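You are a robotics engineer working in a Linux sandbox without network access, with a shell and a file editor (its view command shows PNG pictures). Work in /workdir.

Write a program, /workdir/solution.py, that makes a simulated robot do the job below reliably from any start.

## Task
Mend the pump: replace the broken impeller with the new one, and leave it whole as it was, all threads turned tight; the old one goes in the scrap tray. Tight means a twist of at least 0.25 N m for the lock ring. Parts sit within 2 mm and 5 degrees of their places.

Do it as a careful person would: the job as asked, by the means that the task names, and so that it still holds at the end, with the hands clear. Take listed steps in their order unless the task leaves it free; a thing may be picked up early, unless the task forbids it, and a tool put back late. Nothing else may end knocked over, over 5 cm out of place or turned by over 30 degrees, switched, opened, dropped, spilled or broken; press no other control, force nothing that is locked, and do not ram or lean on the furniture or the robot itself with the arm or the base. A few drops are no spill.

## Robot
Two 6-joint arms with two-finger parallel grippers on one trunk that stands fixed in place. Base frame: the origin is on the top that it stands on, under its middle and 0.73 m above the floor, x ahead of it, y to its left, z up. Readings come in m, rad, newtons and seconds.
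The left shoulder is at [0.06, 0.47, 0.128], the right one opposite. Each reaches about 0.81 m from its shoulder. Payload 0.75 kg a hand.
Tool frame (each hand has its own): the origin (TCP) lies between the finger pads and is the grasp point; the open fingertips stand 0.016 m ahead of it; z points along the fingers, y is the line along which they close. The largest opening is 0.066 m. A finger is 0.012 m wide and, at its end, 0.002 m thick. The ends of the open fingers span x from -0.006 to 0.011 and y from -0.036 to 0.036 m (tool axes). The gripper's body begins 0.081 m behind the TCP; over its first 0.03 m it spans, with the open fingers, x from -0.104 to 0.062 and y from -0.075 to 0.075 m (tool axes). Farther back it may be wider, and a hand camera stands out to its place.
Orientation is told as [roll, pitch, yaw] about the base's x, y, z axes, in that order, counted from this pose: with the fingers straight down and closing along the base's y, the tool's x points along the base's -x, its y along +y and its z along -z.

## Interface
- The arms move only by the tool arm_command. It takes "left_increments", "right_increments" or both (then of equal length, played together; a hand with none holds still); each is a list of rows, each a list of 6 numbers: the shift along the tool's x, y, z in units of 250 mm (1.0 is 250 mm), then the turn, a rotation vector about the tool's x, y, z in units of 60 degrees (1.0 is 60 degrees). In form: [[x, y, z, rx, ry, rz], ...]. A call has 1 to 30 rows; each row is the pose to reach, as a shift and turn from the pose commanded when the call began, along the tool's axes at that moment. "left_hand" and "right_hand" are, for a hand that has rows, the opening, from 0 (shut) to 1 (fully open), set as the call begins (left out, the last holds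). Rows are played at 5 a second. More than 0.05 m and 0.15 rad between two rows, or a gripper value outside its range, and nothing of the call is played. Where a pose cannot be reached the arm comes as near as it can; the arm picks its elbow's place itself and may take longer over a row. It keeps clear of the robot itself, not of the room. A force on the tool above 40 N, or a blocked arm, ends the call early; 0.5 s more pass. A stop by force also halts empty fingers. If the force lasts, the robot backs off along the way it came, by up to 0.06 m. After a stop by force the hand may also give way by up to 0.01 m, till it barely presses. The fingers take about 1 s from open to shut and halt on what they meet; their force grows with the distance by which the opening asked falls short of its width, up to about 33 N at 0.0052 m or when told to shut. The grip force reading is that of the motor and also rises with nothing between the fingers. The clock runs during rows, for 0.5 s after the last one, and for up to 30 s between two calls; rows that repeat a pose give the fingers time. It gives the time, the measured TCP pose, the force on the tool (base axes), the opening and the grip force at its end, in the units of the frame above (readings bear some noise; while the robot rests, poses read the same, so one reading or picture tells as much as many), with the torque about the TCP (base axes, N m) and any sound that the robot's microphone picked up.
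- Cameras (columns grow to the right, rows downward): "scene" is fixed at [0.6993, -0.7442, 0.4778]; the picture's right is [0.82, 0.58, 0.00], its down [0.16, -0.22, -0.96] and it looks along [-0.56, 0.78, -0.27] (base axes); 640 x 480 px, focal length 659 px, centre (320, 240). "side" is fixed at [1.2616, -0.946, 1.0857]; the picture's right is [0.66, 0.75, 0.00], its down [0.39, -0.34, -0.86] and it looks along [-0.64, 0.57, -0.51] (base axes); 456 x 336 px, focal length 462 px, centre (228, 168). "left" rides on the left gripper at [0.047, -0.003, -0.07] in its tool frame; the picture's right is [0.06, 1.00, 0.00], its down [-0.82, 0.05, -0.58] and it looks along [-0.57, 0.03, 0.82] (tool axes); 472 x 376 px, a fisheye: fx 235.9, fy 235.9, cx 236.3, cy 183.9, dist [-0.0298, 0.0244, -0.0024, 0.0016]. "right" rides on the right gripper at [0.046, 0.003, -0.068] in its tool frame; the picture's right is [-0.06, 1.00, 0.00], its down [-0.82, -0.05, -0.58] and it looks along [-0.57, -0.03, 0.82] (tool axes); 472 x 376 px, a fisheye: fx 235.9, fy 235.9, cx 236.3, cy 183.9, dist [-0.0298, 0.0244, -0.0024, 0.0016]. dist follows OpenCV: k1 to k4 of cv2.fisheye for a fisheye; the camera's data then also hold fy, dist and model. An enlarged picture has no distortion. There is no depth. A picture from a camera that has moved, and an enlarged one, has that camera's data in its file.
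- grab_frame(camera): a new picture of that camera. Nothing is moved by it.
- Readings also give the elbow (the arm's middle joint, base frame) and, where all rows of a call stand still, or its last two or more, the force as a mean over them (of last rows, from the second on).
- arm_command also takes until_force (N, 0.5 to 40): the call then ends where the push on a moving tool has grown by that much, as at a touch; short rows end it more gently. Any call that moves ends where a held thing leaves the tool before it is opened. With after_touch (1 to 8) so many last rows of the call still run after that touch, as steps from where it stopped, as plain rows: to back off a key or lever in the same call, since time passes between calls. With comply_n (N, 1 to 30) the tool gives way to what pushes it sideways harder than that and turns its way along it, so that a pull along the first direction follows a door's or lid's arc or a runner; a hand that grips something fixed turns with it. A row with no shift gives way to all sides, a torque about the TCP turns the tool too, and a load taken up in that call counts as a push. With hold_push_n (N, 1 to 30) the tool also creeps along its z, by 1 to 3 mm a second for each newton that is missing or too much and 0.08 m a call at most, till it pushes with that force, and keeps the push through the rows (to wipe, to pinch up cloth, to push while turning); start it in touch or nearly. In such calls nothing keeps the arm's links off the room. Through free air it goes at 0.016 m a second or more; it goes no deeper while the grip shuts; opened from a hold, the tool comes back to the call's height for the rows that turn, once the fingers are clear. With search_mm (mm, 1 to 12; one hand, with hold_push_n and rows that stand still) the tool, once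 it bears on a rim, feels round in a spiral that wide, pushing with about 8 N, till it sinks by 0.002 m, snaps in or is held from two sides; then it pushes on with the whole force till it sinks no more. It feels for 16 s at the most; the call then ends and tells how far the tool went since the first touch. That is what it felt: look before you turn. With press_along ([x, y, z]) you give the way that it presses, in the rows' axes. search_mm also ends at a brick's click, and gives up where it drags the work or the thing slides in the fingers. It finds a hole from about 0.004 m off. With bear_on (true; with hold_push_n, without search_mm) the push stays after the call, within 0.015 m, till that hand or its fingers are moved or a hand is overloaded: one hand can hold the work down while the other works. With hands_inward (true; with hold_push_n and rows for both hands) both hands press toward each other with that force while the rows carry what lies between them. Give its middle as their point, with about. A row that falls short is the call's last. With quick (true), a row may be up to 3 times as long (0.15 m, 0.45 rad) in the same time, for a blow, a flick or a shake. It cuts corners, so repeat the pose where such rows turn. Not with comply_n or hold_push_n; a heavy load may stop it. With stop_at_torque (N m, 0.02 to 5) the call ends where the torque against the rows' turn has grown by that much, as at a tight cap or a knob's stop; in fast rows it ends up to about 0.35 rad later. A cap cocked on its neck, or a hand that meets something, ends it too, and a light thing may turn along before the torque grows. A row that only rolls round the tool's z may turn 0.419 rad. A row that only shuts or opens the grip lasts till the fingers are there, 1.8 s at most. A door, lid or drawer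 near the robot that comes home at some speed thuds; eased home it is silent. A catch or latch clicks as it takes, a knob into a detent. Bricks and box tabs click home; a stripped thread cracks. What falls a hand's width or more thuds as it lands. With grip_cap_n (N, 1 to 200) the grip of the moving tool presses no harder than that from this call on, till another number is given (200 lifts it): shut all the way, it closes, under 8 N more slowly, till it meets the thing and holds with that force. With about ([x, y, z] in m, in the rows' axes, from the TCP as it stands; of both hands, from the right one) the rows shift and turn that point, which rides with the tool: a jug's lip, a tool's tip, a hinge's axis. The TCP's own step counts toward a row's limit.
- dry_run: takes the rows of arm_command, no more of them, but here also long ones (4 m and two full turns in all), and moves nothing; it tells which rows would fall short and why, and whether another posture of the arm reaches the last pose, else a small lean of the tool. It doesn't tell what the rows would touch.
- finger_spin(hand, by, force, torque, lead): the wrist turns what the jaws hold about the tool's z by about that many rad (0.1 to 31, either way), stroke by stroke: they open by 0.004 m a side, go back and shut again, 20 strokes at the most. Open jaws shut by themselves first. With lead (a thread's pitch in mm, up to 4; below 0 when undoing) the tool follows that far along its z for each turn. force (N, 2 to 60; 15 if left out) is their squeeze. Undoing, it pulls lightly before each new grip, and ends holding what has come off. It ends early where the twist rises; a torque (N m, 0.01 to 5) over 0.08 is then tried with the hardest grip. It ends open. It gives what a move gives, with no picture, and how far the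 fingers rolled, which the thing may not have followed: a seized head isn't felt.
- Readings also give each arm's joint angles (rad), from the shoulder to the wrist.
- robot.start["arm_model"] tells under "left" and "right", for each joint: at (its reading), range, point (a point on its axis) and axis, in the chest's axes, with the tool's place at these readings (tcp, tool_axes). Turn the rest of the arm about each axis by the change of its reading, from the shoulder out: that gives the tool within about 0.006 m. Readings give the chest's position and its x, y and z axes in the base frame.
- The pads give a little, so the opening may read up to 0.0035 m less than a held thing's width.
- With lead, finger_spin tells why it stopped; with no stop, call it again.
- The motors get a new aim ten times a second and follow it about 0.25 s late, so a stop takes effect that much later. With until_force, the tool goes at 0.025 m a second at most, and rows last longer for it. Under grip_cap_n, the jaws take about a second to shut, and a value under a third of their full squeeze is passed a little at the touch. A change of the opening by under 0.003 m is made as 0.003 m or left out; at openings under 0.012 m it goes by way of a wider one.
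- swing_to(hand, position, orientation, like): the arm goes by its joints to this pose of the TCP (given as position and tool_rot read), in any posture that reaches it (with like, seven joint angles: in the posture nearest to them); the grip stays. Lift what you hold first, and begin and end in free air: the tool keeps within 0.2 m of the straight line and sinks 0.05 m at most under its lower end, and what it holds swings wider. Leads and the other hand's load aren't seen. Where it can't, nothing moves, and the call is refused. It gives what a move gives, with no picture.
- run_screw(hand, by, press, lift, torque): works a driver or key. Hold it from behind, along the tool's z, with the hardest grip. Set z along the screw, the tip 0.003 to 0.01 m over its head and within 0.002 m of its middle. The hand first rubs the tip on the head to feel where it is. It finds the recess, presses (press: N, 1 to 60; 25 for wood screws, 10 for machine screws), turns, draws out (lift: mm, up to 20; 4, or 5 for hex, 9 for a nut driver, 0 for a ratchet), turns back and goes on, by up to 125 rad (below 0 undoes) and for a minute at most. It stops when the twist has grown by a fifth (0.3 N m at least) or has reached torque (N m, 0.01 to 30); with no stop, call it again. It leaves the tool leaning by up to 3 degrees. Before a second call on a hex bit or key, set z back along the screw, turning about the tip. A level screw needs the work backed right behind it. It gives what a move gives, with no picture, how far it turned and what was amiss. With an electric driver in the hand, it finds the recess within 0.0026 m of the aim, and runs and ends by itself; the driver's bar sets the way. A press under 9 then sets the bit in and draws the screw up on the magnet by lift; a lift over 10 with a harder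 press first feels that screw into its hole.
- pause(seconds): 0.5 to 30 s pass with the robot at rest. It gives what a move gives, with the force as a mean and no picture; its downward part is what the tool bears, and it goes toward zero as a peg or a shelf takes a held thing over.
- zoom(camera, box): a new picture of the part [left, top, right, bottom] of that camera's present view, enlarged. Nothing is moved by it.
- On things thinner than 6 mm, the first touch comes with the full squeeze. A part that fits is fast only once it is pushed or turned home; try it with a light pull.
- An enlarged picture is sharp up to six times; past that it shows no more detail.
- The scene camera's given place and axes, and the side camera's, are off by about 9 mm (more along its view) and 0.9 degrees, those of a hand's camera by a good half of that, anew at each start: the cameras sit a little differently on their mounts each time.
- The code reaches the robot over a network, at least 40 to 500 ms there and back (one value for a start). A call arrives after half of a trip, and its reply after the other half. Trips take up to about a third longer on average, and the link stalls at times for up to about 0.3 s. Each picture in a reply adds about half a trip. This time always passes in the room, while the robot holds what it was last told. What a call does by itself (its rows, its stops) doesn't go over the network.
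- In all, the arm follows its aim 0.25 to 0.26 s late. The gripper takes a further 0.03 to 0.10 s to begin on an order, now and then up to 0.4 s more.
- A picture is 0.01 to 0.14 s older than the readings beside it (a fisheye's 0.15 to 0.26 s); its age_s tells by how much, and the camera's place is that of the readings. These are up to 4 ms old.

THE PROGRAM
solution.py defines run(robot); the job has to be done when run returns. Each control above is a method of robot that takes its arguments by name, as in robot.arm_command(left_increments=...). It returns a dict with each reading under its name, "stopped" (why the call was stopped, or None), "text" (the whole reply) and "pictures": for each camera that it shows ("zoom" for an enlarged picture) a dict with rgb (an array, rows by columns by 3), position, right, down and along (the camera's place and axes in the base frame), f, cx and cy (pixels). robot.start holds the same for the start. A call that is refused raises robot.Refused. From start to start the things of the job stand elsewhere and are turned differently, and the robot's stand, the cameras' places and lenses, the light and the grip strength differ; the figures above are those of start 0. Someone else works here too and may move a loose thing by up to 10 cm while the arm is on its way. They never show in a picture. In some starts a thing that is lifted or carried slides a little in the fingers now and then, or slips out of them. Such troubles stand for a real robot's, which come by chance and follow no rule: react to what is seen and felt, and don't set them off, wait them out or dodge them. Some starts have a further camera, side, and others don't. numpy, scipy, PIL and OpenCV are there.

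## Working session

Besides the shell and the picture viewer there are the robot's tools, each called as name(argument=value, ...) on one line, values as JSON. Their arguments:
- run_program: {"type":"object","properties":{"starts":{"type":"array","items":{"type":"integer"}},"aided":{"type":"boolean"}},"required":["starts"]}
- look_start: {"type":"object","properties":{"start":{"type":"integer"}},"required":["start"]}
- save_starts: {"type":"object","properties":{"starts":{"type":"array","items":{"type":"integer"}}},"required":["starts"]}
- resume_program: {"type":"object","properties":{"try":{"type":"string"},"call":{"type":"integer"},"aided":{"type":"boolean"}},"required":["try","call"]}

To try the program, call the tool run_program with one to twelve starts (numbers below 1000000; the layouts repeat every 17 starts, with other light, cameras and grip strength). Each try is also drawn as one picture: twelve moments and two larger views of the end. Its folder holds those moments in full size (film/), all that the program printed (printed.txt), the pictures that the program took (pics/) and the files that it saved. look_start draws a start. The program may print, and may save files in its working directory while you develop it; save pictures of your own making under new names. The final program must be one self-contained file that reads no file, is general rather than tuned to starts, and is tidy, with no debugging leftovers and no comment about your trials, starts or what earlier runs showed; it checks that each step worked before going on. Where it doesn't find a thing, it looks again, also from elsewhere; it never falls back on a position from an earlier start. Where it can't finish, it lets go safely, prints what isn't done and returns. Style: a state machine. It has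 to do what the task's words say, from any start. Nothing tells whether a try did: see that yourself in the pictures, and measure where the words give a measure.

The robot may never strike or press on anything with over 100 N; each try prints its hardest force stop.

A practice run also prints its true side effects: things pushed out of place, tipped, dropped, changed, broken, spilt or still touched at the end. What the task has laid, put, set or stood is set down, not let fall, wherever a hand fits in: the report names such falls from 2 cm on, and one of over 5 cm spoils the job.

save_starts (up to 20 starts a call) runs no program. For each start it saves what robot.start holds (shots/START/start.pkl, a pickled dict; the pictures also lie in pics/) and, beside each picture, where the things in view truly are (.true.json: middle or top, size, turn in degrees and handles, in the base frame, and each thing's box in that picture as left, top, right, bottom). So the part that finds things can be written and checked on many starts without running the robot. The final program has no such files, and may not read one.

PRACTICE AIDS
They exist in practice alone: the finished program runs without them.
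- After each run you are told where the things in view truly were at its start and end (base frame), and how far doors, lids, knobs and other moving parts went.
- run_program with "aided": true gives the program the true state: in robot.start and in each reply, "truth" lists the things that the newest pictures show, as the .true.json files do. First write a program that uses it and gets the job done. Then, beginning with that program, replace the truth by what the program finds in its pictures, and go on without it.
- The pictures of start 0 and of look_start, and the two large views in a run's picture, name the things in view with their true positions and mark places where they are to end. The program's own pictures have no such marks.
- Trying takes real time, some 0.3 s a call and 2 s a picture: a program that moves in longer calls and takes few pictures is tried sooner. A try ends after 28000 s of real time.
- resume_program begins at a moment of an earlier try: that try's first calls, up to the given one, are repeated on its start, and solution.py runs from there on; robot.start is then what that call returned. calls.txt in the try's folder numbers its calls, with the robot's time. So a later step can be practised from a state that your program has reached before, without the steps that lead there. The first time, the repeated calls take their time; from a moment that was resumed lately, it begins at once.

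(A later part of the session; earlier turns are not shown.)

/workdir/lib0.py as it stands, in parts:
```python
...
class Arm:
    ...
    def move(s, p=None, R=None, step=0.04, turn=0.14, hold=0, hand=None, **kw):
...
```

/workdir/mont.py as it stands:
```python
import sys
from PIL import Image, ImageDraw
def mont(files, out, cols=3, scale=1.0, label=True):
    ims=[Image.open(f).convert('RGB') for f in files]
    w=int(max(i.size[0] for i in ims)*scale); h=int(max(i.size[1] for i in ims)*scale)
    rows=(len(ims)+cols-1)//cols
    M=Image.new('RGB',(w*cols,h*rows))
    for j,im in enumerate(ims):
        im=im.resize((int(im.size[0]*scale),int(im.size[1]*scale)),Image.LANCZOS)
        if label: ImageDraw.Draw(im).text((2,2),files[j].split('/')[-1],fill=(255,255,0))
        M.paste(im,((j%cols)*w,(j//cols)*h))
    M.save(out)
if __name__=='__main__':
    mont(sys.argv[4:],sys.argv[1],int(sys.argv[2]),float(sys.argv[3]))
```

```bash
cd /workdir; cat runs/004*/printed.txt | tr -s ' '
```

```text
a t 2.5 err [-0.3 -2. -2.3] p [ 249.7 -152. 297.7] rerr [-0.6 -0.29 -0.51] f [-3.4 -6.4 -5.7] q [1.037, 0.072, 0.0, 1.248, -0.009, 1.827, 0.244]
b t 4.9 err [ 17.4 -50.1 -0.4] p [ 2.024e+02 -1.000e-01 2.796e+02] rerr [-0.72 -0.37 -7.79] f [-1.1 -3.7 -2.4] q [1.281, 0.728, 0.0, 0.253, -0.012, 2.173, 0.08]
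hold t 6.8 err [ 17.3 -49.7 0.1] p [202.3 0.3 280.1] rerr [-0.56 -0.42 -7.85] f [-1.3 -4.3 0.9] q [1.281, 0.735, 0.0, 0.236, -0.012, 2.18, 0.08]
down slow t 9.2 err [ 17.9 -46.9 -15.4] p [202.9 3.1 224.6] rerr [-2.57 -0.15 -7.49] f [ 3.3 14. 5.4] q [1.283, 0.574, 0.0, 0.738, -0.012, 1.873, 0.079]
hold t 11.0 err [ 17.9 -47.1 -15.3] p [202.9 2.9 224.7] rerr [-2.57 -0.15 -7.49] f [ 3.7 12.3 4.2] q [1.283, 0.572, 0.0, 0.742, -0.012, 1.871, 0.079]
up slow t 13.4 err [ 16.6 -50.4 -0.2] p [201.6 -0.4 279.8] rerr [-0.72 -0.37 -7.73] f [-2.2 -5.1 -2.6] q [1.283, 0.716, 0.0, 0.278, -0.012, 2.161, 0.08]
down 10 t 15.1 err [ 17.9 -46.5 -15.6] p [202.9 3.5 224.4] rerr [-2.57 -0.15 -7.49] f [ 3.8 13.8 5.7] q [1.283, 0.574, 0.0, 0.738, -0.012, 1.873, 0.079]
up 10 t 16.7 err [ 16.8 -50.2 -0.5] p [ 2.018e+02 -2.000e-01 2.795e+02] rerr [-0.7 -0.5 -7.67] f [-2.5 -7.6 -2.5] q [1.283, 0.707, 0.0, 0.295, -0.014, 2.15, 0.079]
down 20 t 17.9 err [ 17.7 -47. -15. ] p [202.7 3. 225. ] rerr [-2.46 -0.18 -7.49] f [ 4. 14. 5.6] q [1.283, 0.571, 0.0, 0.742, -0.014, 1.871, 0.079]
ax0 +1 t 18.8 err [ 15.7 -47.1 -15.2] p [202.7 2.9 224.8] rerr [-2.46 -0.18 -7.49] f [ 3. 10.4 2.7] q [1.283, 0.569, 0.0, 0.745, -0.014, 1.868, 0.079]
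ax0 +1 t 19.6 err [ 16.2 -47.7 -14.9] p [205.2 2.3 225.1] rerr [-2.39 -0.14 -7.6 ] f [ 0.4 -1.2 -3.8] q [1.278, 0.569, 0.0, 0.745, -0.014, 1.868, 0.077]
ax0 +1 t 20.4 err [ 16.3 -48.3 -14.5] p [207.3 1.7 225.5] rerr [-2.39 -0.14 -7.6 ] f [ 1. 2.7 -1.3] q [1.274, 0.569, 0.0, 0.744, -0.014, 1.868, 0.072]
ax0 +1 t 21.2 err [ 15.8 -48.6 -14.3] p [208.8 1.4 225.7] rerr [-2.28 -0.18 -7.6 ] f [-1.7 -3.9 -5.3] q [1.271, 0.569, 0.0, 0.744, -0.014, 1.868, 0.068]
ax0 +1 t 22.2 err [ 15.7 -49.1 -12.9] p [210.7 0.9 227.1] rerr [-2.08 -0.3 -7.6 ] f [-1.4 -4.8 -4.6] q [1.267, 0.569, 0.0, 0.74, -0.014, 1.869, 0.065]
ax0 +1 t 23.0 err [ 15.4 -49.3 -11.9] p [212.4 0.7 228.1] rerr [-1.99 -0.21 -7.61] f [-1.5 -5.7 -4.8] q [1.264, 0.569, 0.0, 0.735, -0.014, 1.871, 0.061]
ax0 -1 t 23.8 err [ 17.4 -49.3 -11.7] p [212.4 0.7 228.3] rerr [-1.99 -0.21 -7.61] f [ 0.6 1.5 -0.6] q [1.264, 0.569, 0.0, 0.735, -0.014, 1.871, 0.061]
ax0 -1 t 24.7 err [ 18.3 -49. -11.2] p [211.3 1. 228.8] rerr [-1.88 -0.25 -7.49] f [2.6 5.7 1.8] q [1.265, 0.569, 0.0, 0.735, -0.014, 1.871, 0.061]
ax0 -1 t 25.6 err [ 18.8 -48.7 -11.1] p [209.8 1.3 228.9] rerr [-1.92 -0.36 -7.49] f [4. 9.2 4.7] q [1.269, 0.567, 0.0, 0.735, -0.014, 1.871, 0.065]
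ax0 -1 t 26.4 err [ 18.5 -48.6 -12.7] p [207.5 1.4 227.3] rerr [-2.19 -0.27 -7.49] f [ 4.2 12.8 5.1] q [1.272, 0.567, 0.0, 0.742, -0.014, 1.869, 0.068]
ax0 -1 t 27.2 err [ 18.5 -48. -12.7] p [205.5 2. 227.3] rerr [-2.19 -0.27 -7.49] f [3.1 9.2 4.1] q [1.278, 0.567, 0.0, 0.742, -0.014, 1.869, 0.073]
ax0 -1 t 28.1 err [ 17.8 -47.3 -13.2] p [202.8 2.7 226.8] rerr [-2.19 -0.27 -7.49] f [ 4.3 13.5 5.1] q [1.283, 0.565, 0.0, 0.745, -0.014, 1.868, 0.079]
ax0 -1 t 28.9 err [ 18.5 -46.9 -13.2] p [201.5 3.1 226.8] rerr [-2.19 -0.27 -7.49] f [2.9 8.5 3. ] q [1.285, 0.565, 0.0, 0.745, -0.014, 1.868, 0.082]
ax0 -1 t 29.7 err [ 18.6 -46.7 -13.9] p [199.6 3.3 226.1] rerr [-2.3 -0.23 -7.49] f [ 3.8 13.4 5. ] q [1.29, 0.565, 0.0, 0.749, -0.014, 1.868, 0.086]
ax0 -1 t 30.5 err [ 18.4 -46.6 -15. ] p [197.4 3.4 225. ] rerr [-2.35 -0.22 -7.49] f [ 4.4 13.1 5.4] q [1.293, 0.564, 0.0, 0.754, -0.014, 1.864, 0.089]
ax0 -1 t 31.3 err [ 19. -46.1 -15.1] p [196. 3.9 224.9] rerr [-2.39 -0.33 -7.49] f [2. 5.6 0.5] q [1.297, 0.564, 0.0, 0.756, -0.014, 1.864, 0.093]
ax0 -1 t 32.2 err [ 18.9 -46.3 -15.6] p [193.9 3.7 224.4] rerr [-2.5 -0.29 -7.48] f [ 4. 14.9 5.1] q [1.3, 0.56, 0.0, 0.763, -0.014, 1.861, 0.096]
ax0 -1 t 33.0 err [ 18.6 -45.5 -15.5] p [191.6 4.5 224.5] rerr [-2.5 -0.29 -7.48] f [2.5 8.3 2.3] q [1.306, 0.56, 0.0, 0.763, -0.014, 1.861, 0.101]
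ax0 +1 t 33.8 err [ 16.6 -45.5 -15.4] p [191.6 4.5 224.6] rerr [-2.5 -0.29 -7.48] f [1.6 9.7 4.1] q [1.306, 0.56, 0.0, 0.763, -0.014, 1.861, 0.101]
ax0 +1 t 34.6 err [ 16.1 -46. -15.2] p [193.1 4. 224.8] rerr [-2.37 -0.27 -7.6 ] f [2.4 8.9 1.7] q [1.302, 0.56, 0.0, 0.763, -0.014, 1.861, 0.101]
ax0 +1 t 35.5 err [ 15.9 -46.5 -14.9] p [194.9 3.5 225.1] rerr [-2.37 -0.27 -7.6 ] f [1. 6.7 1.3] q [1.299, 0.559, 0.0, 0.763, -0.014, 1.861, 0.096]
ax0 +1 t 36.3 err [ 15.3 -47. -14.7] p [196.3 3. 225.3] rerr [-2.35 -0.22 -7.6 ] f [-0.6 -1.4 -2.9] q [1.295, 0.559, 0.0, 0.763, -0.014, 1.861, 0.093]
ax0 +1 t 37.1 err [ 15.3 -47.5 -14.3] p [198.3 2.5 225.7] rerr [-2.3 -0.23 -7.6 ] f [-1. -2.5 -5.1] q [1.292, 0.559, 0.0, 0.761, -0.014, 1.861, 0.089]
ax0 +1 t 37.9 err [ 15.2 -47.4 -12.5] p [200.2 2.6 227.5] rerr [-2.08 -0.3 -7.6 ] f [-1.2 -3.6 -4.7] q [1.288, 0.559, 0.0, 0.756, -0.014, 1.862, 0.086]
ax1 +1 t 38.8 err [ 15.5 -49.3 -8.4] p [200.5 2.7 231.6] rerr [-1.64 -0.44 -7.61] f [-2. -7.7 -5.4] q [1.288, 0.559, 0.0, 0.74, -0.014, 1.869, 0.086]
ax1 +1 t 39.6 err [ 15.4 -50.4 -2.3] p [200.4 3.6 237.7] rerr [-0.9 -0.56 -7.62] f [ -2.9 -11.4 -6.5] q [1.288, 0.559, 0.0, 0.719, -0.014, 1.878, 0.086]
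ax1 +1 t 40.4 err [ 16.1 -50.7 -0.8] p [201.1 5.3 239.2] rerr [-0.73 -0.61 -7.62] f [ -3.7 -11.7 -6.5] q [1.288, 0.569, 0.0, 0.695, -0.014, 1.888, 0.086]
ax1 +1 t 41.2 err [ 16.4 -51. -0.6] p [201.4 7. 239.4] rerr [-0.73 -0.61 -7.62] f [ -3. -12.2 -6.8] q [1.288, 0.581, 0.0, 0.674, -0.014, 1.897, 0.086]
ax1 +1 t 42.0 err [ 17.3 -50.2 -0.6] p [202.3 9.8 239.4] rerr [-0.73 -0.61 -7.67] f [ -2.9 -13.2 -6.4] q [1.288, 0.6, 0.0, 0.642, -0.014, 1.911, 0.086]
ax1 +1 t 42.9 err [ 17.7 -51. -0.6] p [202.7 11. 239.4] rerr [-0.73 -0.61 -7.67] f [ -3.5 -13.5 -7.2] q [1.288, 0.609, 0.0, 0.625, -0.014, 1.918, 0.086]
ax1 -1 t 43.7 err [ 17.6 -49.2 -1.9] p [202.6 10.8 238.1] rerr [-0.9 -0.56 -7.73] f [1.8 6.1 4.3] q [1.288, 0.611, 0.0, 0.627, -0.014, 1.918, 0.086]
ax1 -1 t 44.5 err [ 17.6 -47.7 -8.4] p [202.6 10.3 231.6] rerr [-1.7 -0.42 -7.55] f [3.6 9.6 5.3] q [1.288, 0.611, 0.0, 0.651, -0.014, 1.908, 0.086]
ax1 -1 t 45.3 err [ 17.5 -46.3 -15.2] p [202.5 9.7 224.8] rerr [-2.41 -0.2 -7.6 ] f [ 4.2 14.2 6.1] q [1.288, 0.609, 0.0, 0.677, -0.014, 1.895, 0.086]
ax1 -1 t 46.1 err [ 17.1 -46.3 -15.6] p [202.1 7.7 224.4] rerr [-2.46 -0.18 -7.6 ] f [ 3.3 13.8 5.7] q [1.286, 0.597, 0.0, 0.698, -0.014, 1.888, 0.086]
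ax1 -1 t 47.0 err [ 16.3 -46.5 -15. ] p [201.3 5.5 225. ] rerr [-2.41 -0.2 -7.6 ] f [ 4.3 13.9 4.3] q [1.286, 0.583, 0.0, 0.724, -0.014, 1.876, 0.086]
ax1 -1 t 47.8 err [ 15.9 -46. -15.1] p [200.9 4. 224.9] rerr [-2.46 -0.18 -7.6 ] f [ 5.4 14.7 5.4] q [1.286, 0.574, 0.0, 0.738, -0.014, 1.871, 0.086]
ax1 -1 t 48.6 err [ 15.5 -45.4 -14.9] p [200.5 2.6 225.1] rerr [-2.41 -0.2 -7.6 ] f [ 3.3 14.9 4.8] q [1.286, 0.564, 0.0, 0.754, -0.014, 1.864, 0.086]
ax1 -1 t 49.4 err [ 15.9 -46. -14.6] p [200.9 -0. 225.4] rerr [-2.41 -0.2 -7.6 ] f [ 3.7 13.4 5.1] q [1.285, 0.548, 0.0, 0.78, -0.014, 1.854, 0.084]
ax1 -1 t 50.3 err [ 15.3 -46.3 -15.1] p [200.3 -2.3 224.9] rerr [-2.46 -0.18 -7.6 ] f [ 4.2 13.7 4.8] q [1.285, 0.536, 0.0, 0.801, -0.014, 1.845, 0.084]
ax1 -1 t 51.1 err [ 14.8 -46.2 -14.5] p [199.8 -4.2 225.5] rerr [-2.41 -0.2 -7.6 ] f [ 3.7 13.1 5.4] q [1.285, 0.525, 0.0, 0.82, -0.014, 1.838, 0.082]
ax1 -1 t 51.9 err [ 14.8 -46.2 -14.1] p [199.8 -6.2 225.9] rerr [-2.41 -0.2 -7.6 ] f [ 4.4 12.9 5.7] q [1.285, 0.515, 0.0, 0.834, -0.014, 1.833, 0.082]
ax1 -1 t 52.8 err [ 14.5 -45.9 -13.6] p [199.5 -7.9 226.4] rerr [-2.41 -0.2 -7.6 ] f [ 3.3 12.6 5.3] q [1.283, 0.508, 0.0, 0.846, -0.014, 1.827, 0.082]
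ax1 +1 t 53.6 err [ 14.5 -48. -13.5] p [199.5 -8. 226.5] rerr [-2.41 -0.2 -7.6 ] f [1.1 4.2 0.5] q [1.283, 0.506, 0.0, 0.848, -0.014, 1.827, 0.082]
ax1 +1 t 54.4 err [ 14.7 -48.8 -11.1] p [199.7 -6.8 228.9] rerr [-2.03 -0.32 -7.6 ] f [-2.1 -4.9 -4.1] q [1.283, 0.506, 0.0, 0.84, -0.014, 1.829, 0.082]
ax1 +1 t 55.2 err [ 15. -49.7 -5.1] p [200. -5.7 234.9] rerr [-1.23 -0.45 -7.61] f [-2.2 -8.9 -5.7] q [1.283, 0.506, 0.0, 0.817, -0.014, 1.838, 0.082]
ax1 +1 t 56.0 err [ 15. -51.1 -0.6] p [200. -5.1 239.4] rerr [-0.73 -0.61 -7.62] f [ -3.5 -12.7 -5.6] q [1.283, 0.508, 0.0, 0.801, -0.014, 1.843, 0.082]
ax1 +1 t 56.9 err [ 15.9 -51. -0.6] p [200.9 -3. 239.4] rerr [-0.74 -0.61 -7.73] f [ -3.6 -12.3 -6.8] q [1.283, 0.52, 0.0, 0.778, -0.014, 1.854, 0.082]
ax1 +1 t 57.7 err [ 16.4 -50.7 -0.2] p [201.4 -0.7 239.8] rerr [-0.74 -0.61 -7.73] f [ -2.4 -12.8 -5.7] q [1.283, 0.534, 0.0, 0.754, -0.014, 1.864, 0.082]
ax2 +1 t 58.5 err [ 16.5 -50.3 -0.1] p [201.5 -0.3 241.9] rerr [-0.74 -0.61 -7.73] f [ -3.4 -12.2 -6.5] q [1.283, 0.539, 0.0, 0.738, -0.014, 1.874, 0.082]
ax2 +1 t 59.4 err [ 16.4 -50.8 -0.3] p [201.4 -0.8 243.7] rerr [-0.74 -0.61 -7.73] f [ -3.1 -11.4 -6.7] q [1.283, 0.541, 0.0, 0.728, -0.014, 1.883, 0.082]
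ax2 +1 t 60.2 err [ 16.3 -50.9 -0.4] p [201.3 -0.9 245.6] rerr [-0.74 -0.61 -7.73] f [ -3.9 -12. -6.5] q [1.283, 0.543, 0.0, 0.719, -0.014, 1.89, 0.082]
ax2 +1 t 61.0 err [ 16.3 -50.9 -0.1] p [201.3 -0.9 247.9] rerr [-0.74 -0.61 -7.73] f [ -4.1 -11.8 -6.7] q [1.283, 0.548, 0.0, 0.703, -0.014, 1.901, 0.082]
ax2 +1 t 61.8 err [ 16.5 -50.7 0.3] p [201.5 -0.7 250.3] rerr [-0.74 -0.61 -7.73] f [ -3.7 -12.1 -6.9] q [1.283, 0.555, 0.0, 0.682, -0.014, 1.915, 0.082]
ax2 +1 t 62.6 err [ 16.2 -50.8 -0.5] p [201.2 -0.8 251.5] rerr [-0.74 -0.61 -7.73] f [ -3.3 -12.5 -7.3] q [1.283, 0.557, 0.0, 0.674, -0.014, 1.922, 0.082]
ax2 -1 t 63.4 err [ 16.3 -50.4 1.5] p [201.3 -0.4 251.5] rerr [-0.63 -0.64 -7.73] f [1.1 3.5 4.9] q [1.283, 0.557, 0.0, 0.674, -0.014, 1.92, 0.082]
ax2 -1 t 64.2 err [ 16.6 -49.8 0.3] p [2.016e+02 2.000e-01 2.483e+02] rerr [-0.74 -0.61 -7.73] f [1.6 5.2 5.8] q [1.283, 0.557, 0.0, 0.684, -0.014, 1.909, 0.082]
ax2 -1 t 65.1 err [ 16.7 -49.3 -0.8] p [201.7 0.7 245.2] rerr [-0.84 -0.57 -7.73] f [2.2 5.3 4.2] q [1.283, 0.557, 0.0, 0.696, -0.014, 1.901, 0.082]
ax2 -1 t 65.9 err [ 16.8 -49.2 -6. ] p [201.8 0.8 238. ] rerr [-1.39 -0.4 -7.73] f [3.3 8.7 5. ] q [1.283, 0.557, 0.0, 0.721, -0.014, 1.887, 0.082]
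ax2 -1 t 66.7 err [ 17. -48.6 -5.8] p [202. 1.4 236.2] rerr [-1.5 -0.37 -7.61] f [2.5 9. 5.7] q [1.283, 0.557, 0.0, 0.728, -0.014, 1.88, 0.082]
ax2 -1 t 67.6 err [ 16.9 -48.3 -8.6] p [201.9 1.7 231.4] rerr [-1.7 -0.42 -7.61] f [ 3.7 10.7 4.8] q [1.283, 0.557, 0.0, 0.745, -0.014, 1.868, 0.082]
ax2 -1 t 68.4 err [ 17. -48.1 -9.7] p [202. 1.9 228.3] rerr [-1.81 -0.39 -7.61] f [ 2.9 10.9 4.7] q [1.283, 0.555, 0.0, 0.757, -0.014, 1.859, 0.082]
ax2 -1 t 69.2 err [ 17. -47.7 -9.8] p [202. 2.3 226.2] rerr [-1.92 -0.35 -7.61] f [ 2.7 10.5 5.9] q [1.283, 0.555, 0.0, 0.764, -0.014, 1.854, 0.082]
ax2 -1 t 70.1 err [ 17.3 -47.2 -10.9] p [202.3 2.8 223.1] rerr [-2.03 -0.32 -7.6 ] f [ 3.4 11. 4.5] q [1.285, 0.555, 0.0, 0.777, -0.014, 1.843, 0.082]
ax2 -1 t 70.9 err [ 17.3 -47. -12.2] p [202.3 3. 219.8] rerr [-2.19 -0.27 -7.6 ] f [ 3. 12.5 4.9] q [1.285, 0.555, 0.0, 0.789, -0.014, 1.834, 0.082]
ax2 -1 t 71.7 err [ 17.3 -47.2 -13.9] p [202.3 2.8 216.1] rerr [-2.41 -0.2 -7.6 ] f [ 4.6 12.9 5.4] q [1.285, 0.553, 0.0, 0.803, -0.014, 1.824, 0.082]
ax2 -1 t 72.5 err [ 17. -47.1 -14.4] p [202. 2.9 213.6] rerr [-2.41 -0.2 -7.6 ] f [ 4.5 13.1 5.1] q [1.283, 0.553, 0.0, 0.812, -0.014, 1.817, 0.082]
ax2 +1 t 73.4 err [ 17. -47.1 -16.3] p [202. 2.9 213.7] rerr [-2.41 -0.2 -7.6 ] f [ 0.2 1.7 -2.4] q [1.283, 0.553, 0.0, 0.812, -0.014, 1.817, 0.082]
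ax2 +1 t 74.2 err [ 17.1 -48. -15.7] p [202.1 2. 216.3] rerr [-2.46 -0.18 -7.6 ] f [-1.1 -2.4 -4.9] q [1.283, 0.553, 0.0, 0.805, -0.014, 1.827, 0.082]
ax2 +1 t 75.0 err [ 17.1 -48.2 -15.7] p [202.1 1.8 218.3] rerr [-2.46 -0.18 -7.6 ] f [-0.3 -2.9 -3.6] q [1.283, 0.552, 0.0, 0.798, -0.014, 1.833, 0.082]
ax2 +1 t 75.9 err [ 16.9 -48.2 -12.3] p [201.9 1.8 223.7] rerr [-2.08 -0.3 -7.6 ] f [-1.5 -4.1 -4.5] q [1.283, 0.552, 0.0, 0.78, -0.014, 1.845, 0.082]
ax2 +1 t 76.7 err [ 16.9 -48.9 -11.9] p [201.9 1.1 226.1] rerr [-2.08 -0.3 -7.6 ] f [-2.5 -5. -4.7] q [1.283, 0.552, 0.0, 0.771, -0.014, 1.854, 0.082]
ax2 +1 t 77.5 err [ 16.8 -48.8 -8.9] p [201.8 1.2 231.1] rerr [-1.7 -0.42 -7.61] f [-2.1 -6.4 -5.1] q [1.283, 0.552, 0.0, 0.754, -0.014, 1.862, 0.082]
```

```bash
cd /workdir; cat > kin.py <<'EOF'
import numpy as np
from scipy.spatial.transform import Rotation as Rot
R0 = np.diag([-1.0, 1.0, -1.0])
def rpy2R(rpy): return Rot.from_euler('xyz', rpy).as_matrix() @ R0
def R2rpy(R): return Rot.from_matrix(R @ R0).as_euler('xyz')
def down(yaw): return rpy2R([0,0,yaw])
def rv2R(v): return Rot.from_rotvec(v).as_matrix()
def R2rv(R): return Rot.from_matrix(R).as_rotvec()
J6=[0,1,3,4,5,6]
class Chain:
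    def __init__(s, start, name):
        m=start['arm_model'][name]; c=np.array(start['chest position'])
        s.at=np.array(m['at'])[J6]; s.pt=np.array(m['point'])[J6]+c; s.ax=np.array(m['axis'])[J6]
        s.ax/=np.linalg.norm(s.ax,axis=1)[:,None]
        s.rng=np.array(m['range'])[J6]; s.tcp=np.array(m['tcp'])+c
        s.R=Rot.from_matrix(np.array(m['tool_axes']).T).as_matrix()
    def fk(s,q,jac=False):
        R=np.eye(3); t=np.zeros(3); A=[];P=[]
        for i in range(6):
            A.append(R@s.ax[i]); P.append(R@s.pt[i]+t)
            Ri=rv2R(s.ax[i]*(q[i]-s.at[i])); t=t+R@(s.pt[i]-Ri@s.pt[i]); R=R@Ri
        p=R@s.tcp+t
        if not jac: return p,R@s.R
        return p,R@s.R,np.array([np.r_[np.cross(a,p-o),a] for a,o in zip(A,P)]).T
    def ik(s,p,R,q):
        q=np.array(q,float)
        for _ in range(60):
            p1,R1,J=s.fk(q,True); e=np.r_[p-p1,R2rv(R@R1.T)]
            if np.abs(e).max()<1e-6: break
            d=np.linalg.solve(J.T@J+1e-6*np.eye(6),J.T@e); q+=d*min(1,0.3/np.abs(d).max())
        return q
EOF
python3 -c "
from kin import *
import pickle
for k in [0,3,4]:
  s=pickle.load(open(f'shots/{k}/start.pkl','rb'))
  for n in ['left','right']:
    C=Chain(s,n); p,R=C.fk(np.array(s[n+'_joint angles'])[J6]); print(k,n,(p-s[n+'_position']).round(4),R2rv(R@rpy2R(s[n+'_tool_rot']).T).round(4), s[n+'_position'], s[n+'_joint angles'])
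s=pickle.load(open('shots/0/start.pkl','rb'));C=Chain(s,'right')
for q,p,r in [([1.33, 0.723, 0.0, 0.698, -0.012, 1.766, 0.016],[0.1886, 0.0448, 0.1587],[-0.014, 0.045, 1.311]),([1.04, 0.073, 0.0, 1.246, -0.012, 1.831, 0.243],[0.2492, -0.1522, 0.2981],[-0.014, 0.003, 0.794])]:
    P,R=C.fk(np.array(q)[J6]); print((P-p).round(4),R2rv(R@rpy2R(r).T).round(4))
for k in range(17):
  s=pickle.load(open(f'shots/{k}/start.pkl','rb')); print(k,s['left_position'],s['left_tool_rot'],s['right_position'],s['right_tool_rot'],s['pictures']['scene']['position'],s['pictures']['scene']['f'], s['pictures']['side']['position'] if 'side' in s['pictures'] else None, s['pictures']['left']['f'],s['pictures']['left']['rgb'].shape)
"
```

```text
0 left [-0.0001 -0.     -0.0002] [ 0.0007  0.0001 -0.0011] [0.3425, 0.3102, 0.2751] [0.515, -0.099, 0.0, 1.529, 0.0, 1.723, 0.513]
0 right [-0.0001 -0.0002 -0.0001] [ 0.0001 -0.0004  0.0004] [0.3006, -0.4698, 0.3258] [0.002, -0.335, 0.0, 1.585, -0.002, 1.901, -0.003]
3 left [-0.0001 -0.0001 -0.0004] [0.0001 0.0011 0.0022] [0.3374, 0.1089, 0.2726] [0.915, 0.405, 0.0, 0.855, 0.002, 1.897, 0.915]
3 right [-0.0005 -0.0004 -0.0001] [-0.001   0.0004 -0.0008] [0.3337, -0.1196, 0.2727] [0.908, 0.351, 0.0, 0.939, 0.0, 1.868, 0.906]
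4 left [-0.0001 -0.     -0.0002] [0.0007 0.0003 0.0008] [0.361, 0.3032, 0.2744] [0.506, -0.033, 0.0, 1.456, 0.0, 1.73, 0.504]
4 right [-0.0002 -0.0004  0.0001] [-0.0015 -0.0005 -0.0008] [0.2872, -0.0428, 0.2722] [1.082, 0.579, 0.0, 0.56, 0.0, 2.018, 1.08]
[0.0004 0.0001 0.0001] [ 0.0009  0.0011 -0.0003]
[ 0.0003  0.0002 -0.0002] [-0.0006  0.0015 -0.001 ]
0 [0.3425, 0.3102, 0.2751] [0.005, 0.009, 0.0] [0.3006, -0.4698, 0.3258] [-0.002, 0.009, 0.003] [ 0.6993 -0.7442  0.4778] 659.4 [ 1.2616 -0.946   1.0857] 235.9 (376, 472, 3)
1 [0.3213, 0.1494, 0.2741] [0.009, 0.007, -0.002] [0.3965, -0.4695, 0.2689] [-0.003, 0.007, 0.007] [ 0.3511 -0.8884  0.5324] 659.4 [ 0.6866 -0.7088  1.1622] 235.9 (376, 472, 3)
2 [0.2818, 0.215, 0.3201] [0.007, 0.005, 0.0] [0.3005, -0.4702, 0.3263] [0.0, 0.007, -0.004] [ 0.3301 -0.8983  0.5369] 659.4 [ 0.5963 -1.2596  1.2792] 235.9 (376, 472, 3)
3 [0.3374, 0.1089, 0.2726] [0.011, 0.009, -0.002] [0.3337, -0.1196, 0.2727] [-0.012, 0.009, 0.002] [ 0.7437 -0.3876  0.3834] 659.4 [0.1202 0.5712 0.7895] 235.9 (376, 472, 3)
4 [0.361, 0.3032, 0.2744] [0.005, 0.009, -0.002] [0.2872, -0.0428, 0.2722] [-0.012, 0.007, 0.002] [ 0.811  -0.8032  0.4663] 659.4 [0.4231 0.4914 0.8549] 235.9 (376, 472, 3)
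5 [0.3231, 0.2667, 0.2751] [0.006, 0.005, 0.0] [0.2867, -0.0461, 0.2718] [-0.012, 0.007, 0.002] [ 0.5311 -0.6352  0.4805] 650.9 [ 0.4442 -1.1445  1.1907] 235.9 (376, 472, 3)
6 [0.3684, 0.3318, 0.2749] [0.005, 0.007, 0.0] [0.3008, -0.4701, 0.3259] [-0.002, 0.007, 0.002] [0.4084 0.774  0.5189] 646.7 [ 0.5245 -0.4812  0.952 ] 235.9 (376, 472, 3)
7 [0.3331, 0.2533, 0.2746] [0.007, 0.007, -0.002] [0.2855, -0.052, 0.2731] [-0.012, 0.005, 0.002] [ 0.8787 -0.8567  0.5092] 659.4 [ 1.3659 -1.1999  1.3794] 235.9 (376, 472, 3)
8 [0.2929, 0.2003, 0.2745] [0.009, 0.007, -0.002] [0.2874, -0.0424, 0.2719] [-0.012, 0.007, 0.0] [ 0.7464 -0.5027  0.402 ] 636.3 [ 0.5194 -0.7927  0.9407] 235.9 (376, 472, 3)
9 [0.3006, 0.1867, 0.2747] [0.007, 0.005, 0.0] [0.2822, -0.0676, 0.2728] [-0.011, 0.005, 0.004] [ 0.6855 -0.5167  0.4693] 659.4 [0.312  0.6475 0.7679] 235.9 (376, 472, 3)
10 [0.3096, 0.1728, 0.303] [0.009, 0.007, 0.0] [0.3368, -0.11, 0.2734] [-0.011, 0.009, 0.002] [0.6607 0.6951 0.35  ] 659.4 [ 0.3409 -0.9801  0.7926] 235.9 (376, 472, 3)
11 [0.3278, 0.2606, 0.2746] [0.007, 0.007, 0.0] [0.2825, -0.0686, 0.2738] [-0.01, 0.005, 0.002] [ 0.9143 -0.6791  0.6742] 659.4 [-0.2409 -0.4017  0.7298] 235.9 (376, 472, 3)
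12 [0.3283, 0.1345, 0.2735] [0.01, 0.007, 0.0] [0.3161, -0.1606, 0.2744] [-0.01, 0.005, 0.002] [ 0.4005 -0.7268  0.3639] 645.2 [-0.2405 -0.4178  0.7934] 235.9 (376, 472, 3)
13 [0.2831, 0.3089, 0.3483] [0.002, 0.004, 0.0] [0.3004, -0.4705, 0.3258] [-0.002, 0.007, 0.002] [ 0.7245 -0.6629  0.5139] 659.4 [ 0.8782 -0.988   1.3573] 235.9 (376, 472, 3)
14 [0.3288, 0.2589, 0.2752] [0.007, 0.005, -0.002] [0.3006, -0.4704, 0.3264] [-0.001, 0.007, -0.004] [0.7851 0.627  0.3591] 659.4 [ 0.5215 -0.7338  1.2408] 235.9 (376, 472, 3)
15 [0.3377, 0.4806, 0.312] [0.002, 0.009, 0.002] [0.3006, -0.4694, 0.3263] [0.002, 0.005, 0.0] [-0.4083 -0.7629  0.493 ] 543.9 [0.5628 0.5215 0.9017] 235.9 (376, 472, 3)
16 [0.2671, 0.233, 0.3369] [0.007, 0.007, 0.0] [0.2887, -0.0317, 0.2727] [-0.012, 0.005, 0.0] [ 0.6775 -0.4663  0.3817] 607.4 [ 1.0672 -1.1906  1.5137] 235.9 (376, 472, 3)
```

```bash
cd /workdir; cat > e3.py <<'EOF'
import pickle
def run(robot):
    rng=np.random.default_rng(0)
    out={}
    for n,c in (('left',[0.2,0.08,0.21]),('right',[0.15,-0.15,0.17])):
        A=Arm(robot,n); C=Chain(robot.start,n)
        q=np.array(A.q)[J6]
        yaw=np.arctan2(c[1]-C.pt[0][1],c[0]-C.pt[0][0])
        A.move([c[0]+0.05,c[1],0.24],down(yaw),step=0.03); A.move(c,down(yaw),step=0.02)
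        q0=C.ik(A.cp,A.cR,np.array(A.q)[J6]); log=[]
        for j in range(6):
            amp=[0.02,0.02,0.035,0.035,0.035,0.035][j]
            for a in [1,0.75,0.5,0.25,0,-0.25,-0.5,-1,-0.75,-0.5,-0.25,0,0.25,0.5,0]:
                qc=q0.copy(); qc[j]+=amp*a
                p,R=C.fk(qc); A.move(p,R,step=0.005,turn=0.02,hold=1)
                qr=C.ik(A.p,A.R,qc); J=C.fk(qr,True)[2]
                log.append((j,qc,qr,np.array(A.q)[J6],J.T@np.r_[A.f,A.m]))
        out[n]=log
        if n=='left': A.move([0.25,0.3,0.25],step=0.03)
    pickle.dump(out,open('hy.pkl','wb'))
EOF
cat lib0.py kin.py e3.py > solution.py
```

```text
(no output)
```

run_program(starts=[0,1])

```text
start 0: the program ran to its end; ended at 199 s after 185 calls; force stops 0; side effects: none; picture: runs/005_start0/film.png
truly, at the start (base frame, m): new impeller middle [0.167, -0.095, 0.041], turned 113.0 degrees; pump cover middle [0.185, 0.05, 0.105], turned 90.0 degrees; slip ring middle [0.185, 0.05, 0.09], turned 90.0 degrees; lock ring middle [0.185, 0.05, 0.082], turned 90.0 degrees; inlet strainer middle [0.185, 0.05, 0.133], turned 90.0 degrees; scrap tray top [0.151, 0.262, 0.004], turned 66.0 degrees; scrap tray middle [0.151, 0.262, 0.018], turned 66.0 degrees; pump body middle [0.185, 0.05, 0.038], turned 90.0 degrees; pump parts board middle [0.13, -0.212, 0.019], turned 95.0 degrees
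truly, at the end (base frame, m): new impeller middle [0.167, -0.095, 0.041], turned 113.0 degrees; pump cover middle [0.185, 0.05, 0.105], turned 90.0 degrees; slip ring middle [0.185, 0.05, 0.09], turned 90.0 degrees; lock ring middle [0.185, 0.05, 0.082], turned 90.0 degrees; inlet strainer middle [0.185, 0.05, 0.133], turned 90.0 degrees; scrap tray top [0.151, 0.262, 0.004], turned 66.0 degrees; pump parts board middle [0.13, -0.212, 0.019], turned 95.0 degrees; pump body middle [0.185, 0.05, 0.038], turned 90.0 degrees; scrap tray middle [0.151, 0.262, 0.018], turned 66.0 degrees; pump leaflet middle [-0.182, 0.064, 0.133], turned 97.0 degrees

start 1: the program ran to its end; ended at 196 s after 185 calls; force stops 0; side effects: none; picture: runs/005_start1/film.png
truly, at the start (base frame, m): new impeller middle [0.213, -0.203, 0.041], turned -171.0 degrees; pump cover middle [0.185, 0.0, 0.105], turned 90.0 degrees; slip ring middle [0.185, 0.0, 0.09], turned 90.0 degrees; lock ring middle [0.185, 0.0, 0.082], turned 90.0 degrees; inlet strainer middle [0.185, 0.0, 0.133], turned 90.0 degrees; scrap tray top [0.175, 0.294, 0.004], turned 90.0 degrees; scrap tray middle [0.175, 0.294, 0.018], turned 90.0 degrees; pump body middle [0.185, 0.0, 0.038], turned 90.0 degrees
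truly, at the end (base frame, m): new impeller middle [0.213, -0.203, 0.041], turned -171.0 degrees; pump cover middle [0.185, 0.0, 0.105], turned 90.0 degrees; slip ring middle [0.185, 0.0, 0.09], turned 90.0 degrees; lock ring middle [0.185, 0.0, 0.082], turned 90.0 degrees; inlet strainer middle [0.185, 0.0, 0.133], turned 90.0 degrees; scrap tray top [0.175, 0.294, 0.004], turned 90.0 degrees; pump parts board middle [0.078, -0.234, 0.019], turned 92.0 degrees; pump body middle [0.185, 0.0, 0.038], turned 90.0 degrees; scrap tray middle [0.175, 0.294, 0.018], turned 90.0 degrees; pump leaflet middle [-0.201, 0.069, 0.133], turned 86.0 degrees
```

```bash
cd /workdir; ls runs/005_start0; python3 -c "
import matplotlib; print(matplotlib.__version__)"; python3 -c "
import pickle,numpy as np
np.set_printoptions(linewidth=200,suppress=True)
for k in (0,1):
  o=pickle.load(open(f'runs/005_start{k}/hy.pkl','rb'))
  for n in o:
    L=o[n]; print(k,n)
    for j in range(6):
      l=[x for x in L if x[0]==j]
      e=np.array([(x[1][j]-x[2][j])*1000 for x in l]); t=np.array([x[4][j] for x in l])
      print(j,'cmd-read',e.round(0).astype(int),'slope Nm/rad',np.polyfit(e/1000,t,1).round(2), 'res',np.std(t-np.polyval(np.polyfit(e,t,1),e)).round(3))
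"
```

```text
calls.txt
film
film.png
hy.pkl
pics
printed.txt
solution.py
0 left
0 cmd-read [ -5 -10 -10  -9 -10  -9  -9  -8  -4  -2  -3  -3  -4  -5 -11] slope Nm/rad [-48.16  -0.32] res 0.247
1 cmd-read [ -1  -6 -11 -17 -21 -26 -31 -31 -25 -19 -15  -9  -5   1 -10] slope Nm/rad [-25.97  -0.26] res 0.306
2 cmd-read [12  3 -4 -3 -9 -4 -2 -7  3  4  5  7  6  6 -8] slope Nm/rad [-248.14    0.23] res 0.81
3 cmd-read [17  8  5  6 11  6  7  5 16 15 16 14 14 14 11] slope Nm/rad [-4.91  0.08] res 0.076
4 cmd-read [ 1 -8 -4 -9 -5 -3 -8 -6  3  5  4  7  9  8 -8] slope Nm/rad [-77.13  -0.05] res 0.221
5 cmd-read [  4  -5  -8  -9 -15  -6  -7 -12  -4  -2   2   0  -1   4  -8] slope Nm/rad [-1.39 -0.01] res 0.023
0 right
0 cmd-read [ 2 -4 -4 -4 -4 -3 -5 -3 -2  0  1  3  3  1 -4] slope Nm/rad [-30.21  -0.11] res 0.128
1 cmd-read [ -3  -8 -13 -18 -23 -26 -30 -27 -22 -16 -12  -7  -2  -3 -13] slope Nm/rad [-15.34   0.01] res 0.165
2 cmd-read [  3  -6 -13 -13  -7  -9 -12  -8   2   2   8   2   1   7 -10] slope Nm/rad [-186.67   -0.4 ] res 0.527
3 cmd-read [16  8  8  9  9 11  4  8 12 14 16 14 17 15 14] slope Nm/rad [-4.17  0.05] res 0.103
4 cmd-read [  2  -2  -5  -3  -7  -5  -6  -8   0   5   3  11   6   9 -10] slope Nm/rad [-55.07  -0.08] res 0.188
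5 cmd-read [  4  -3  -7 -16  -7 -14  -5 -15  -4  -6  -8   2  -9   0 -13] slope Nm/rad [-2.81 -0.01] res 0.026
1 left
0 cmd-read [ 0 -4 -6 -7 -5 -2 -7 -9 -2  3 -1 -1  2 -3 -6] slope Nm/rad [-10.47   0.04] res 0.217
1 cmd-read [  8   2  -3  -8 -13 -17 -22 -23 -18 -13  -7  -3   2   7  -3] slope Nm/rad [-13.33   0.19] res 0.296
2 cmd-read [ 6 -3 -5 -6 -5  0  1 -1  8  9  4 11  3 10 -2] slope Nm/rad [-163.26    0.47] res 0.933
3 cmd-read [ 9  3  1  7  2  7  1  6 15 14  8  7  7  7  2] slope Nm/rad [-10.02   0.08] res 0.12
4 cmd-read [  8   0   2  -7 -10  -4  -6  -4   2   3   2   2   1   2  -5] slope Nm/rad [-44.51   0.15] res 0.265
5 cmd-read [ 2 -7 -6 -9 -5 -6 -7 -8  1  7  3  4 -1  8 -4] slope Nm/rad [-2.7   0.01] res 0.018
1 right
0 cmd-read [ -3  -8 -10 -11 -10 -10  -7  -7  -2  -3  -4   0   0  -5 -10] slope Nm/rad [-25.49  -0.18] res 0.123
1 cmd-read [  1  -5  -9 -14 -19 -24 -28 -26 -21 -16 -11  -6  -1   3  -7] slope Nm/rad [-27.11  -0.3 ] res 0.191
2 cmd-read [  2  -7  -9  -2  -6  -5 -11  -6  -1   3   5   3   5   4  -6] slope Nm/rad [-233.06   -0.4 ] res 0.743
3 cmd-read [23 14 10 12 14 15 16  9 18 18 20 21 19 17 15] slope Nm/rad [-24.08   0.44] res 0.098
4 cmd-read [  6  -2 -11  -5  -6  -2 -10 -10  -1   3   0   9   6  -1  -7] slope Nm/rad [-52.9   -0.03] res 0.205
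5 cmd-read [ -3 -14 -14 -17 -15 -15 -14 -18  -9  -7  -3  -5  -2  -7 -14] slope Nm/rad [-4.17 -0.05] res 0.019Traceback (most recent call last):
  File "<string>", line 2, in <module>
    import matplotlib; print(matplotlib.__version__)
    ^^^^^^^^^^^^^^^^^
ModuleNotFoundError: No module named 'matplotlib'
```

```bash
cd /workdir
cat > arm.py <<'EOF'
BAND=np.array([3.5,14.0,5.5,4.0,5.5,5.0])*1e-3
class Arm:
    def __init__(s, robot, name):
        s.robot=robot; s.n=name; s.C=Chain(robot.start,name)
        s.q=np.array(robot.start[name+'_joint angles'])[J6]
        s.read(robot.start)
        s.qc=s.q.copy(); s.mid=np.zeros(6); s.side=np.zeros(6)
    def read(s, r):
        s.r=r
        s.p=np.array(r[s.n+'_position']); s.R=rpy2R(r[s.n+'_tool_rot']); s.w=r[s.n+'_width']; s.f=np.array(r[s.n+'_force']); s.m=np.array(r[s.n+'_moment'])
        s.q=s.C.ik(s.p,s.R,np.array(r[s.n+'_joint angles'])[J6])
        return r
    def play(s,qs,hand=None,**kw):
        while qs:
            part,qs=qs[:30],qs[30:]
            p0,R0_=s.C.fk(s.qc); rows=[]
            for q in part:
                p,R=s.C.fk(q); rows.append([float(x) for x in np.r_[R0_.T@(p-p0)/0.25,R2rv(R0_.T@R)/np.radians(60)]])
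            a={s.n+'_increments':rows}
            if hand is not None: a[s.n+'_hand']=float(hand)
            r=s.robot.arm_command(**a,**kw); s.qc=part[-1].copy(); s.read(r)
            if r['stopped']: print('STOPPED',r['stopped']); break
        return r
    def go(s,p=None,R=None,step=0.025,turn=0.1,lead=1.0,hold=0,**kw):
        p=s.p if p is None else np.array(p,float); R=s.R if R is None else R
        rv=R2rv(R@s.R.T); n=max(1,int(np.ceil(max(np.linalg.norm(p-s.p)/step,np.linalg.norm(rv)/turn))))
        q=s.q.copy(); q0=s.q.copy(); off=s.qc-s.q; qs=[]; anchor=q.copy(); run=np.zeros(6); side=s.side.copy()
        for k in range(1,n+1):
            qn=s.C.ik(s.p+(p-s.p)*k/n,rv2R(rv*k/n)@s.R,q)
            d=qn-anchor
            for j in range(6):
                if abs(d[j])>0.0008:
                    sg=np.sign(d[j])
                    if sg!=side[j]: off[j]=s.mid[j]+sg*BAND[j]*lead; run[j]=0
                    side[j]=sg; anchor[j]=qn[j]; run[j]+=abs(d[j])
            q=qn; qs.append(q+off)
        r=s.play(qs+[qs[-1]]*hold,**kw)
        s.side=side
        for j in range(6):
            if run[j]>0.002 and abs(s.q[j]-q0[j])>0.001: s.mid[j]+=0.7*((s.qc[j]-s.q[j])-side[j]*BAND[j]-s.mid[j])
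        s.err=np.r_[(s.p-p)*1000,np.degrees(R2rv(s.R@R.T))]
        return r
    def settle(s,p,R,tol=0.6,n=5,**kw):
        s.go(p,R,**kw); es=[s.err]
        for k in range(n):
            if np.abs(s.err[:3]).max()<tol and np.abs(s.err[3:]).max()<0.3: break
            s.go(p,R,lead=0.8); es.append(s.err)
        return es
    def grip(s,o,n=1,**kw):
        return s.play([s.qc]*n,hand=o,**kw)
    def show(s,tag=''):
        print(tag,'t',s.r.get('t'),'p',(s.p*1000).round(1),'rpy',np.degrees(R2rpy(s.R)).round(1),'w',s.w,'gf',s.r[s.n+'_grip_force'],'f',s.f,'m',s.m,'stop',s.r.get('stopped'))
def truth(r, names=None):
    for t in r.get('truth') or []:
        if names is None or any(n in t['name'] for n in names): print('    ',t['name'],t.get('centre'),t['size'],t['yaw'],t.get('tilt'),t.get('foot_top_z'))
np.set_printoptions(suppress=True,linewidth=200)
EOF
cat > e4.py <<'EOF'
def run(robot):
    A=Arm(robot,'left')
    A.go([0.25,0.2,0.27],down(-0.9))
    for p,y in (([0.185,0.05,0.25],-1.28),([0.185,0.05,0.20],-1.28),([0.185,0.05,0.20],0),([0.185,0.05,0.20],1.2),([0.185,0.05,0.20],0),([0.185,0.05,0.20],-1.28),([0.185,0.05,0.20],-2.7),([0.187,0.052,0.198],-2.7),([0.185,0.049,0.201],-2.7)):
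        es=A.settle(p,down(y)); print(np.array(es).round(1)); print(' mid',(A.mid*1000).round(1))
        robot.zoom(camera='left',box=[116,0,356,200])
    for o in (1,0.5,0.2,0):
        A.grip(o); A.show()
        robot.zoom(camera='left',box=[136,80,336,250])
EOF
cat kin.py arm.py e4.py > solution.py
```

```text
(no output)
```

run_program(starts=[0])

```text
start 0: the program ran to its end; ended at 62 s after 65 calls; force stops 0; side effects: none; picture: runs/006_start0/film.png
truly, at the start (base frame, m): new impeller middle [0.167, -0.095, 0.041], turned 113.0 degrees; pump cover middle [0.185, 0.05, 0.105], turned 90.0 degrees; slip ring middle [0.185, 0.05, 0.09], turned 90.0 degrees; lock ring middle [0.185, 0.05, 0.082], turned 90.0 degrees; inlet strainer middle [0.185, 0.05, 0.133], turned 90.0 degrees; scrap tray top [0.151, 0.262, 0.004], turned 66.0 degrees; scrap tray middle [0.151, 0.262, 0.018], turned 66.0 degrees; pump body middle [0.185, 0.05, 0.038], turned 90.0 degrees; pump parts board middle [0.13, -0.212, 0.019], turned 95.0 degrees
truly, at the end (base frame, m): new impeller middle [0.167, -0.095, 0.041], turned 113.0 degrees; pump cover middle [0.185, 0.05, 0.105], turned 90.0 degrees; slip ring middle [0.185, 0.05, 0.09], turned 90.0 degrees; lock ring middle [0.185, 0.05, 0.082], turned 90.0 degrees; inlet strainer middle [0.185, 0.05, 0.133], turned 90.0 degrees; scrap tray top [0.151, 0.262, 0.004], turned 66.0 degrees; pump body middle [0.185, 0.05, 0.038], turned 90.0 degrees; scrap tray middle [0.151, 0.262, 0.018], turned 66.0 degrees; pump parts board middle [0.13, -0.212, 0.019], turned 95.0 degrees; pump leaflet middle [-0.182, 0.064, 0.133], turned 97.0 degrees
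[[-0.4  0.3 -2.4  0.9 -0.2  0.2]
 [ 1.1 -1.6 -2.4  0.3 -0.3 -0.5]
 [ 0.3 -0.4 -2.4  0.3  0.4  0.2]
 [ 1.3 -0.1 -0.7  0.3 -0.3 -0. ]
 [-0.1 -0.4  0.5 -0.2 -0.2 -0.1]]
 mid [ -8.3 -21.4   2.2  12.7  -1.   -2. ]
[[ 1.8  0.7  0.7 -0.1  0.   0.4]
 [ 1.3  0.5 -0.1 -0.1 -0.1  0.1]
 [-0.8  1.8 -0.4  0.3 -0.  -0.1]
 [ 0.6 -0.2  0.  -0.3  0.1  0.2]
 [ 1.4  0.5  0.5 -0.1 -0.   0.1]
 [ 0.4  0.3  0.7 -0.1 -0.1  0. ]]
 mid [ -5.9 -17.2  -5.6  13.3   1.6  -1.1]
[[-2.3 -0.1  2.2  0.1  0.2 -0. ]
 [ 1.2 -0.5  1.8 -0.3 -0.1  0.1]
 [-0.5 -0.9 -0.8 -0.2 -0.1 -0.2]
 [-0.4  1.  -1.1  0.3  0.   0. ]
 [ 0.4 -0.8  1.2 -0.3  0.1  0. ]
 [ 0.8 -1.1  1.  -0.4  0.   0. ]]
 mid [ -6.  -17.2  -2.8  11.7   0.8  -3.8]
[[-0.6  1.7 -2.   0.6 -0.1 -0.2]
 [ 0.4  0.  -0.4  0.1 -0.1  0.2]]
 mid [ -5.5 -17.2  -4.9  12.6   1.5  -2.6]
[[ 0.5  0.2  2.8 -0.2  0.1  0.5]
 [ 0.6 -1.2  2.4 -0.5 -0.3 -0.3]
 [-1.7  0.5  1.1  0.1  0.4 -0. ]
 [ 0.5  1.2  0.   0.2 -0.2  0. ]
 [-0.9  0.7 -0.3  0.1  0.1 -0. ]
 [ 0.8  0.5 -0.3  0.1  0.1 -0. ]]
 mid [ -6.4 -17.2  -2.4  12.5   3.1  -6.5]
[[ 0.9 -1.   1.1 -0.3 -0.4  0.3]
 [ 0.   0.2  1.  -0.   0.2 -0.3]
 [ 0.7  0.  -0.5 -0.1 -0.   0.2]
 [-0.1  0.9 -1.1  0.3 -0.  -0.1]
 [-0.6  0.5 -0.2  0.1 -0.1 -0.3]
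 [ 0.5 -0.6  0.1 -0.3  0.  -0.1]]
 mid [ -7.1 -17.2  -7.2   9.9   1.9  -5.4]
[[ 1.1 -0.3  2.  -0.1 -0.4 -0. ]
 [-0.5 -1.8  2.1 -0.4  0.1 -0.4]
 [ 0.6 -0.1 -2.   0.1 -0.3 -0. ]
 [ 0.2  1.8 -1.5  0.5  0.3 -0. ]
 [ 1.5 -0.4  0.  -0.3 -0.1 -0. ]
 [-0.7 -0.3  0.3 -0.2 -0.3 -0.1]]
 mid [ -8.1 -17.2  -5.1  12.4   2.5  -6.9]
[[ 2.1 -0.2  0.  -0.  -0.3 -0. ]
 [ 0.   0.  -0.9 -0.2  0.4 -0. ]
 [-0.4  1.3 -0.7  0.4 -0.1  0. ]
 [ 0.1 -0.1  0.  -0.2  0.2  0. ]]
 mid [ -5.7 -17.2  -8.8   9.5   3.3  -4.6]
[[ 0.3  1.   2.7 -0.4 -0.3 -0. ]
 [-0.2  1.   3.8 -0.2 -0.2 -0. ]
 [ 0.3 -1.6  0.8 -0.4 -0.   0. ]
 [ 1.4  0.7 -1.4  0.6  0.   0. ]
 [ 0.5 -0.3 -1.5  0.4  0.1  0. ]
 [ 0.  -1.1 -1.4  0.2  0.1 -0.1]]
 mid [-6.  -3.8 -4.3 11.9 -3.3 -5.2]
 t 58.2 p [184.9  47.9 199.8] rpy [  -0.2    0.  -154.8] w 0.066 gf 0.0 f [ 1.5 -2.5  0.1] m [ 0.04 -0.06 -0.05] stop None
 t 59.6 p [184.7  47.4 199.6] rpy [   0.    -0.2 -154.8] w 0.033 gf 0.0 f [ 1.5 -5.7  2.9] m [ 0.14 -0.02 -0.02] stop None
 t 60.8 p [184.5  47.1 198.6] rpy [   0.1   -0.3 -154.8] w 0.0129 gf 0.2 f [ 2.4 -8.6  3.2] m [ 0.14 -0.03  0.03] stop None
 t 62.0 p [184.5  47.3 198.7] rpy [   0.1   -0.1 -154.8] w 0.0 gf 26.2 f [ 1.1 -4.4  0.1] m [-0.09  0.02  0.  ] stop None
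```

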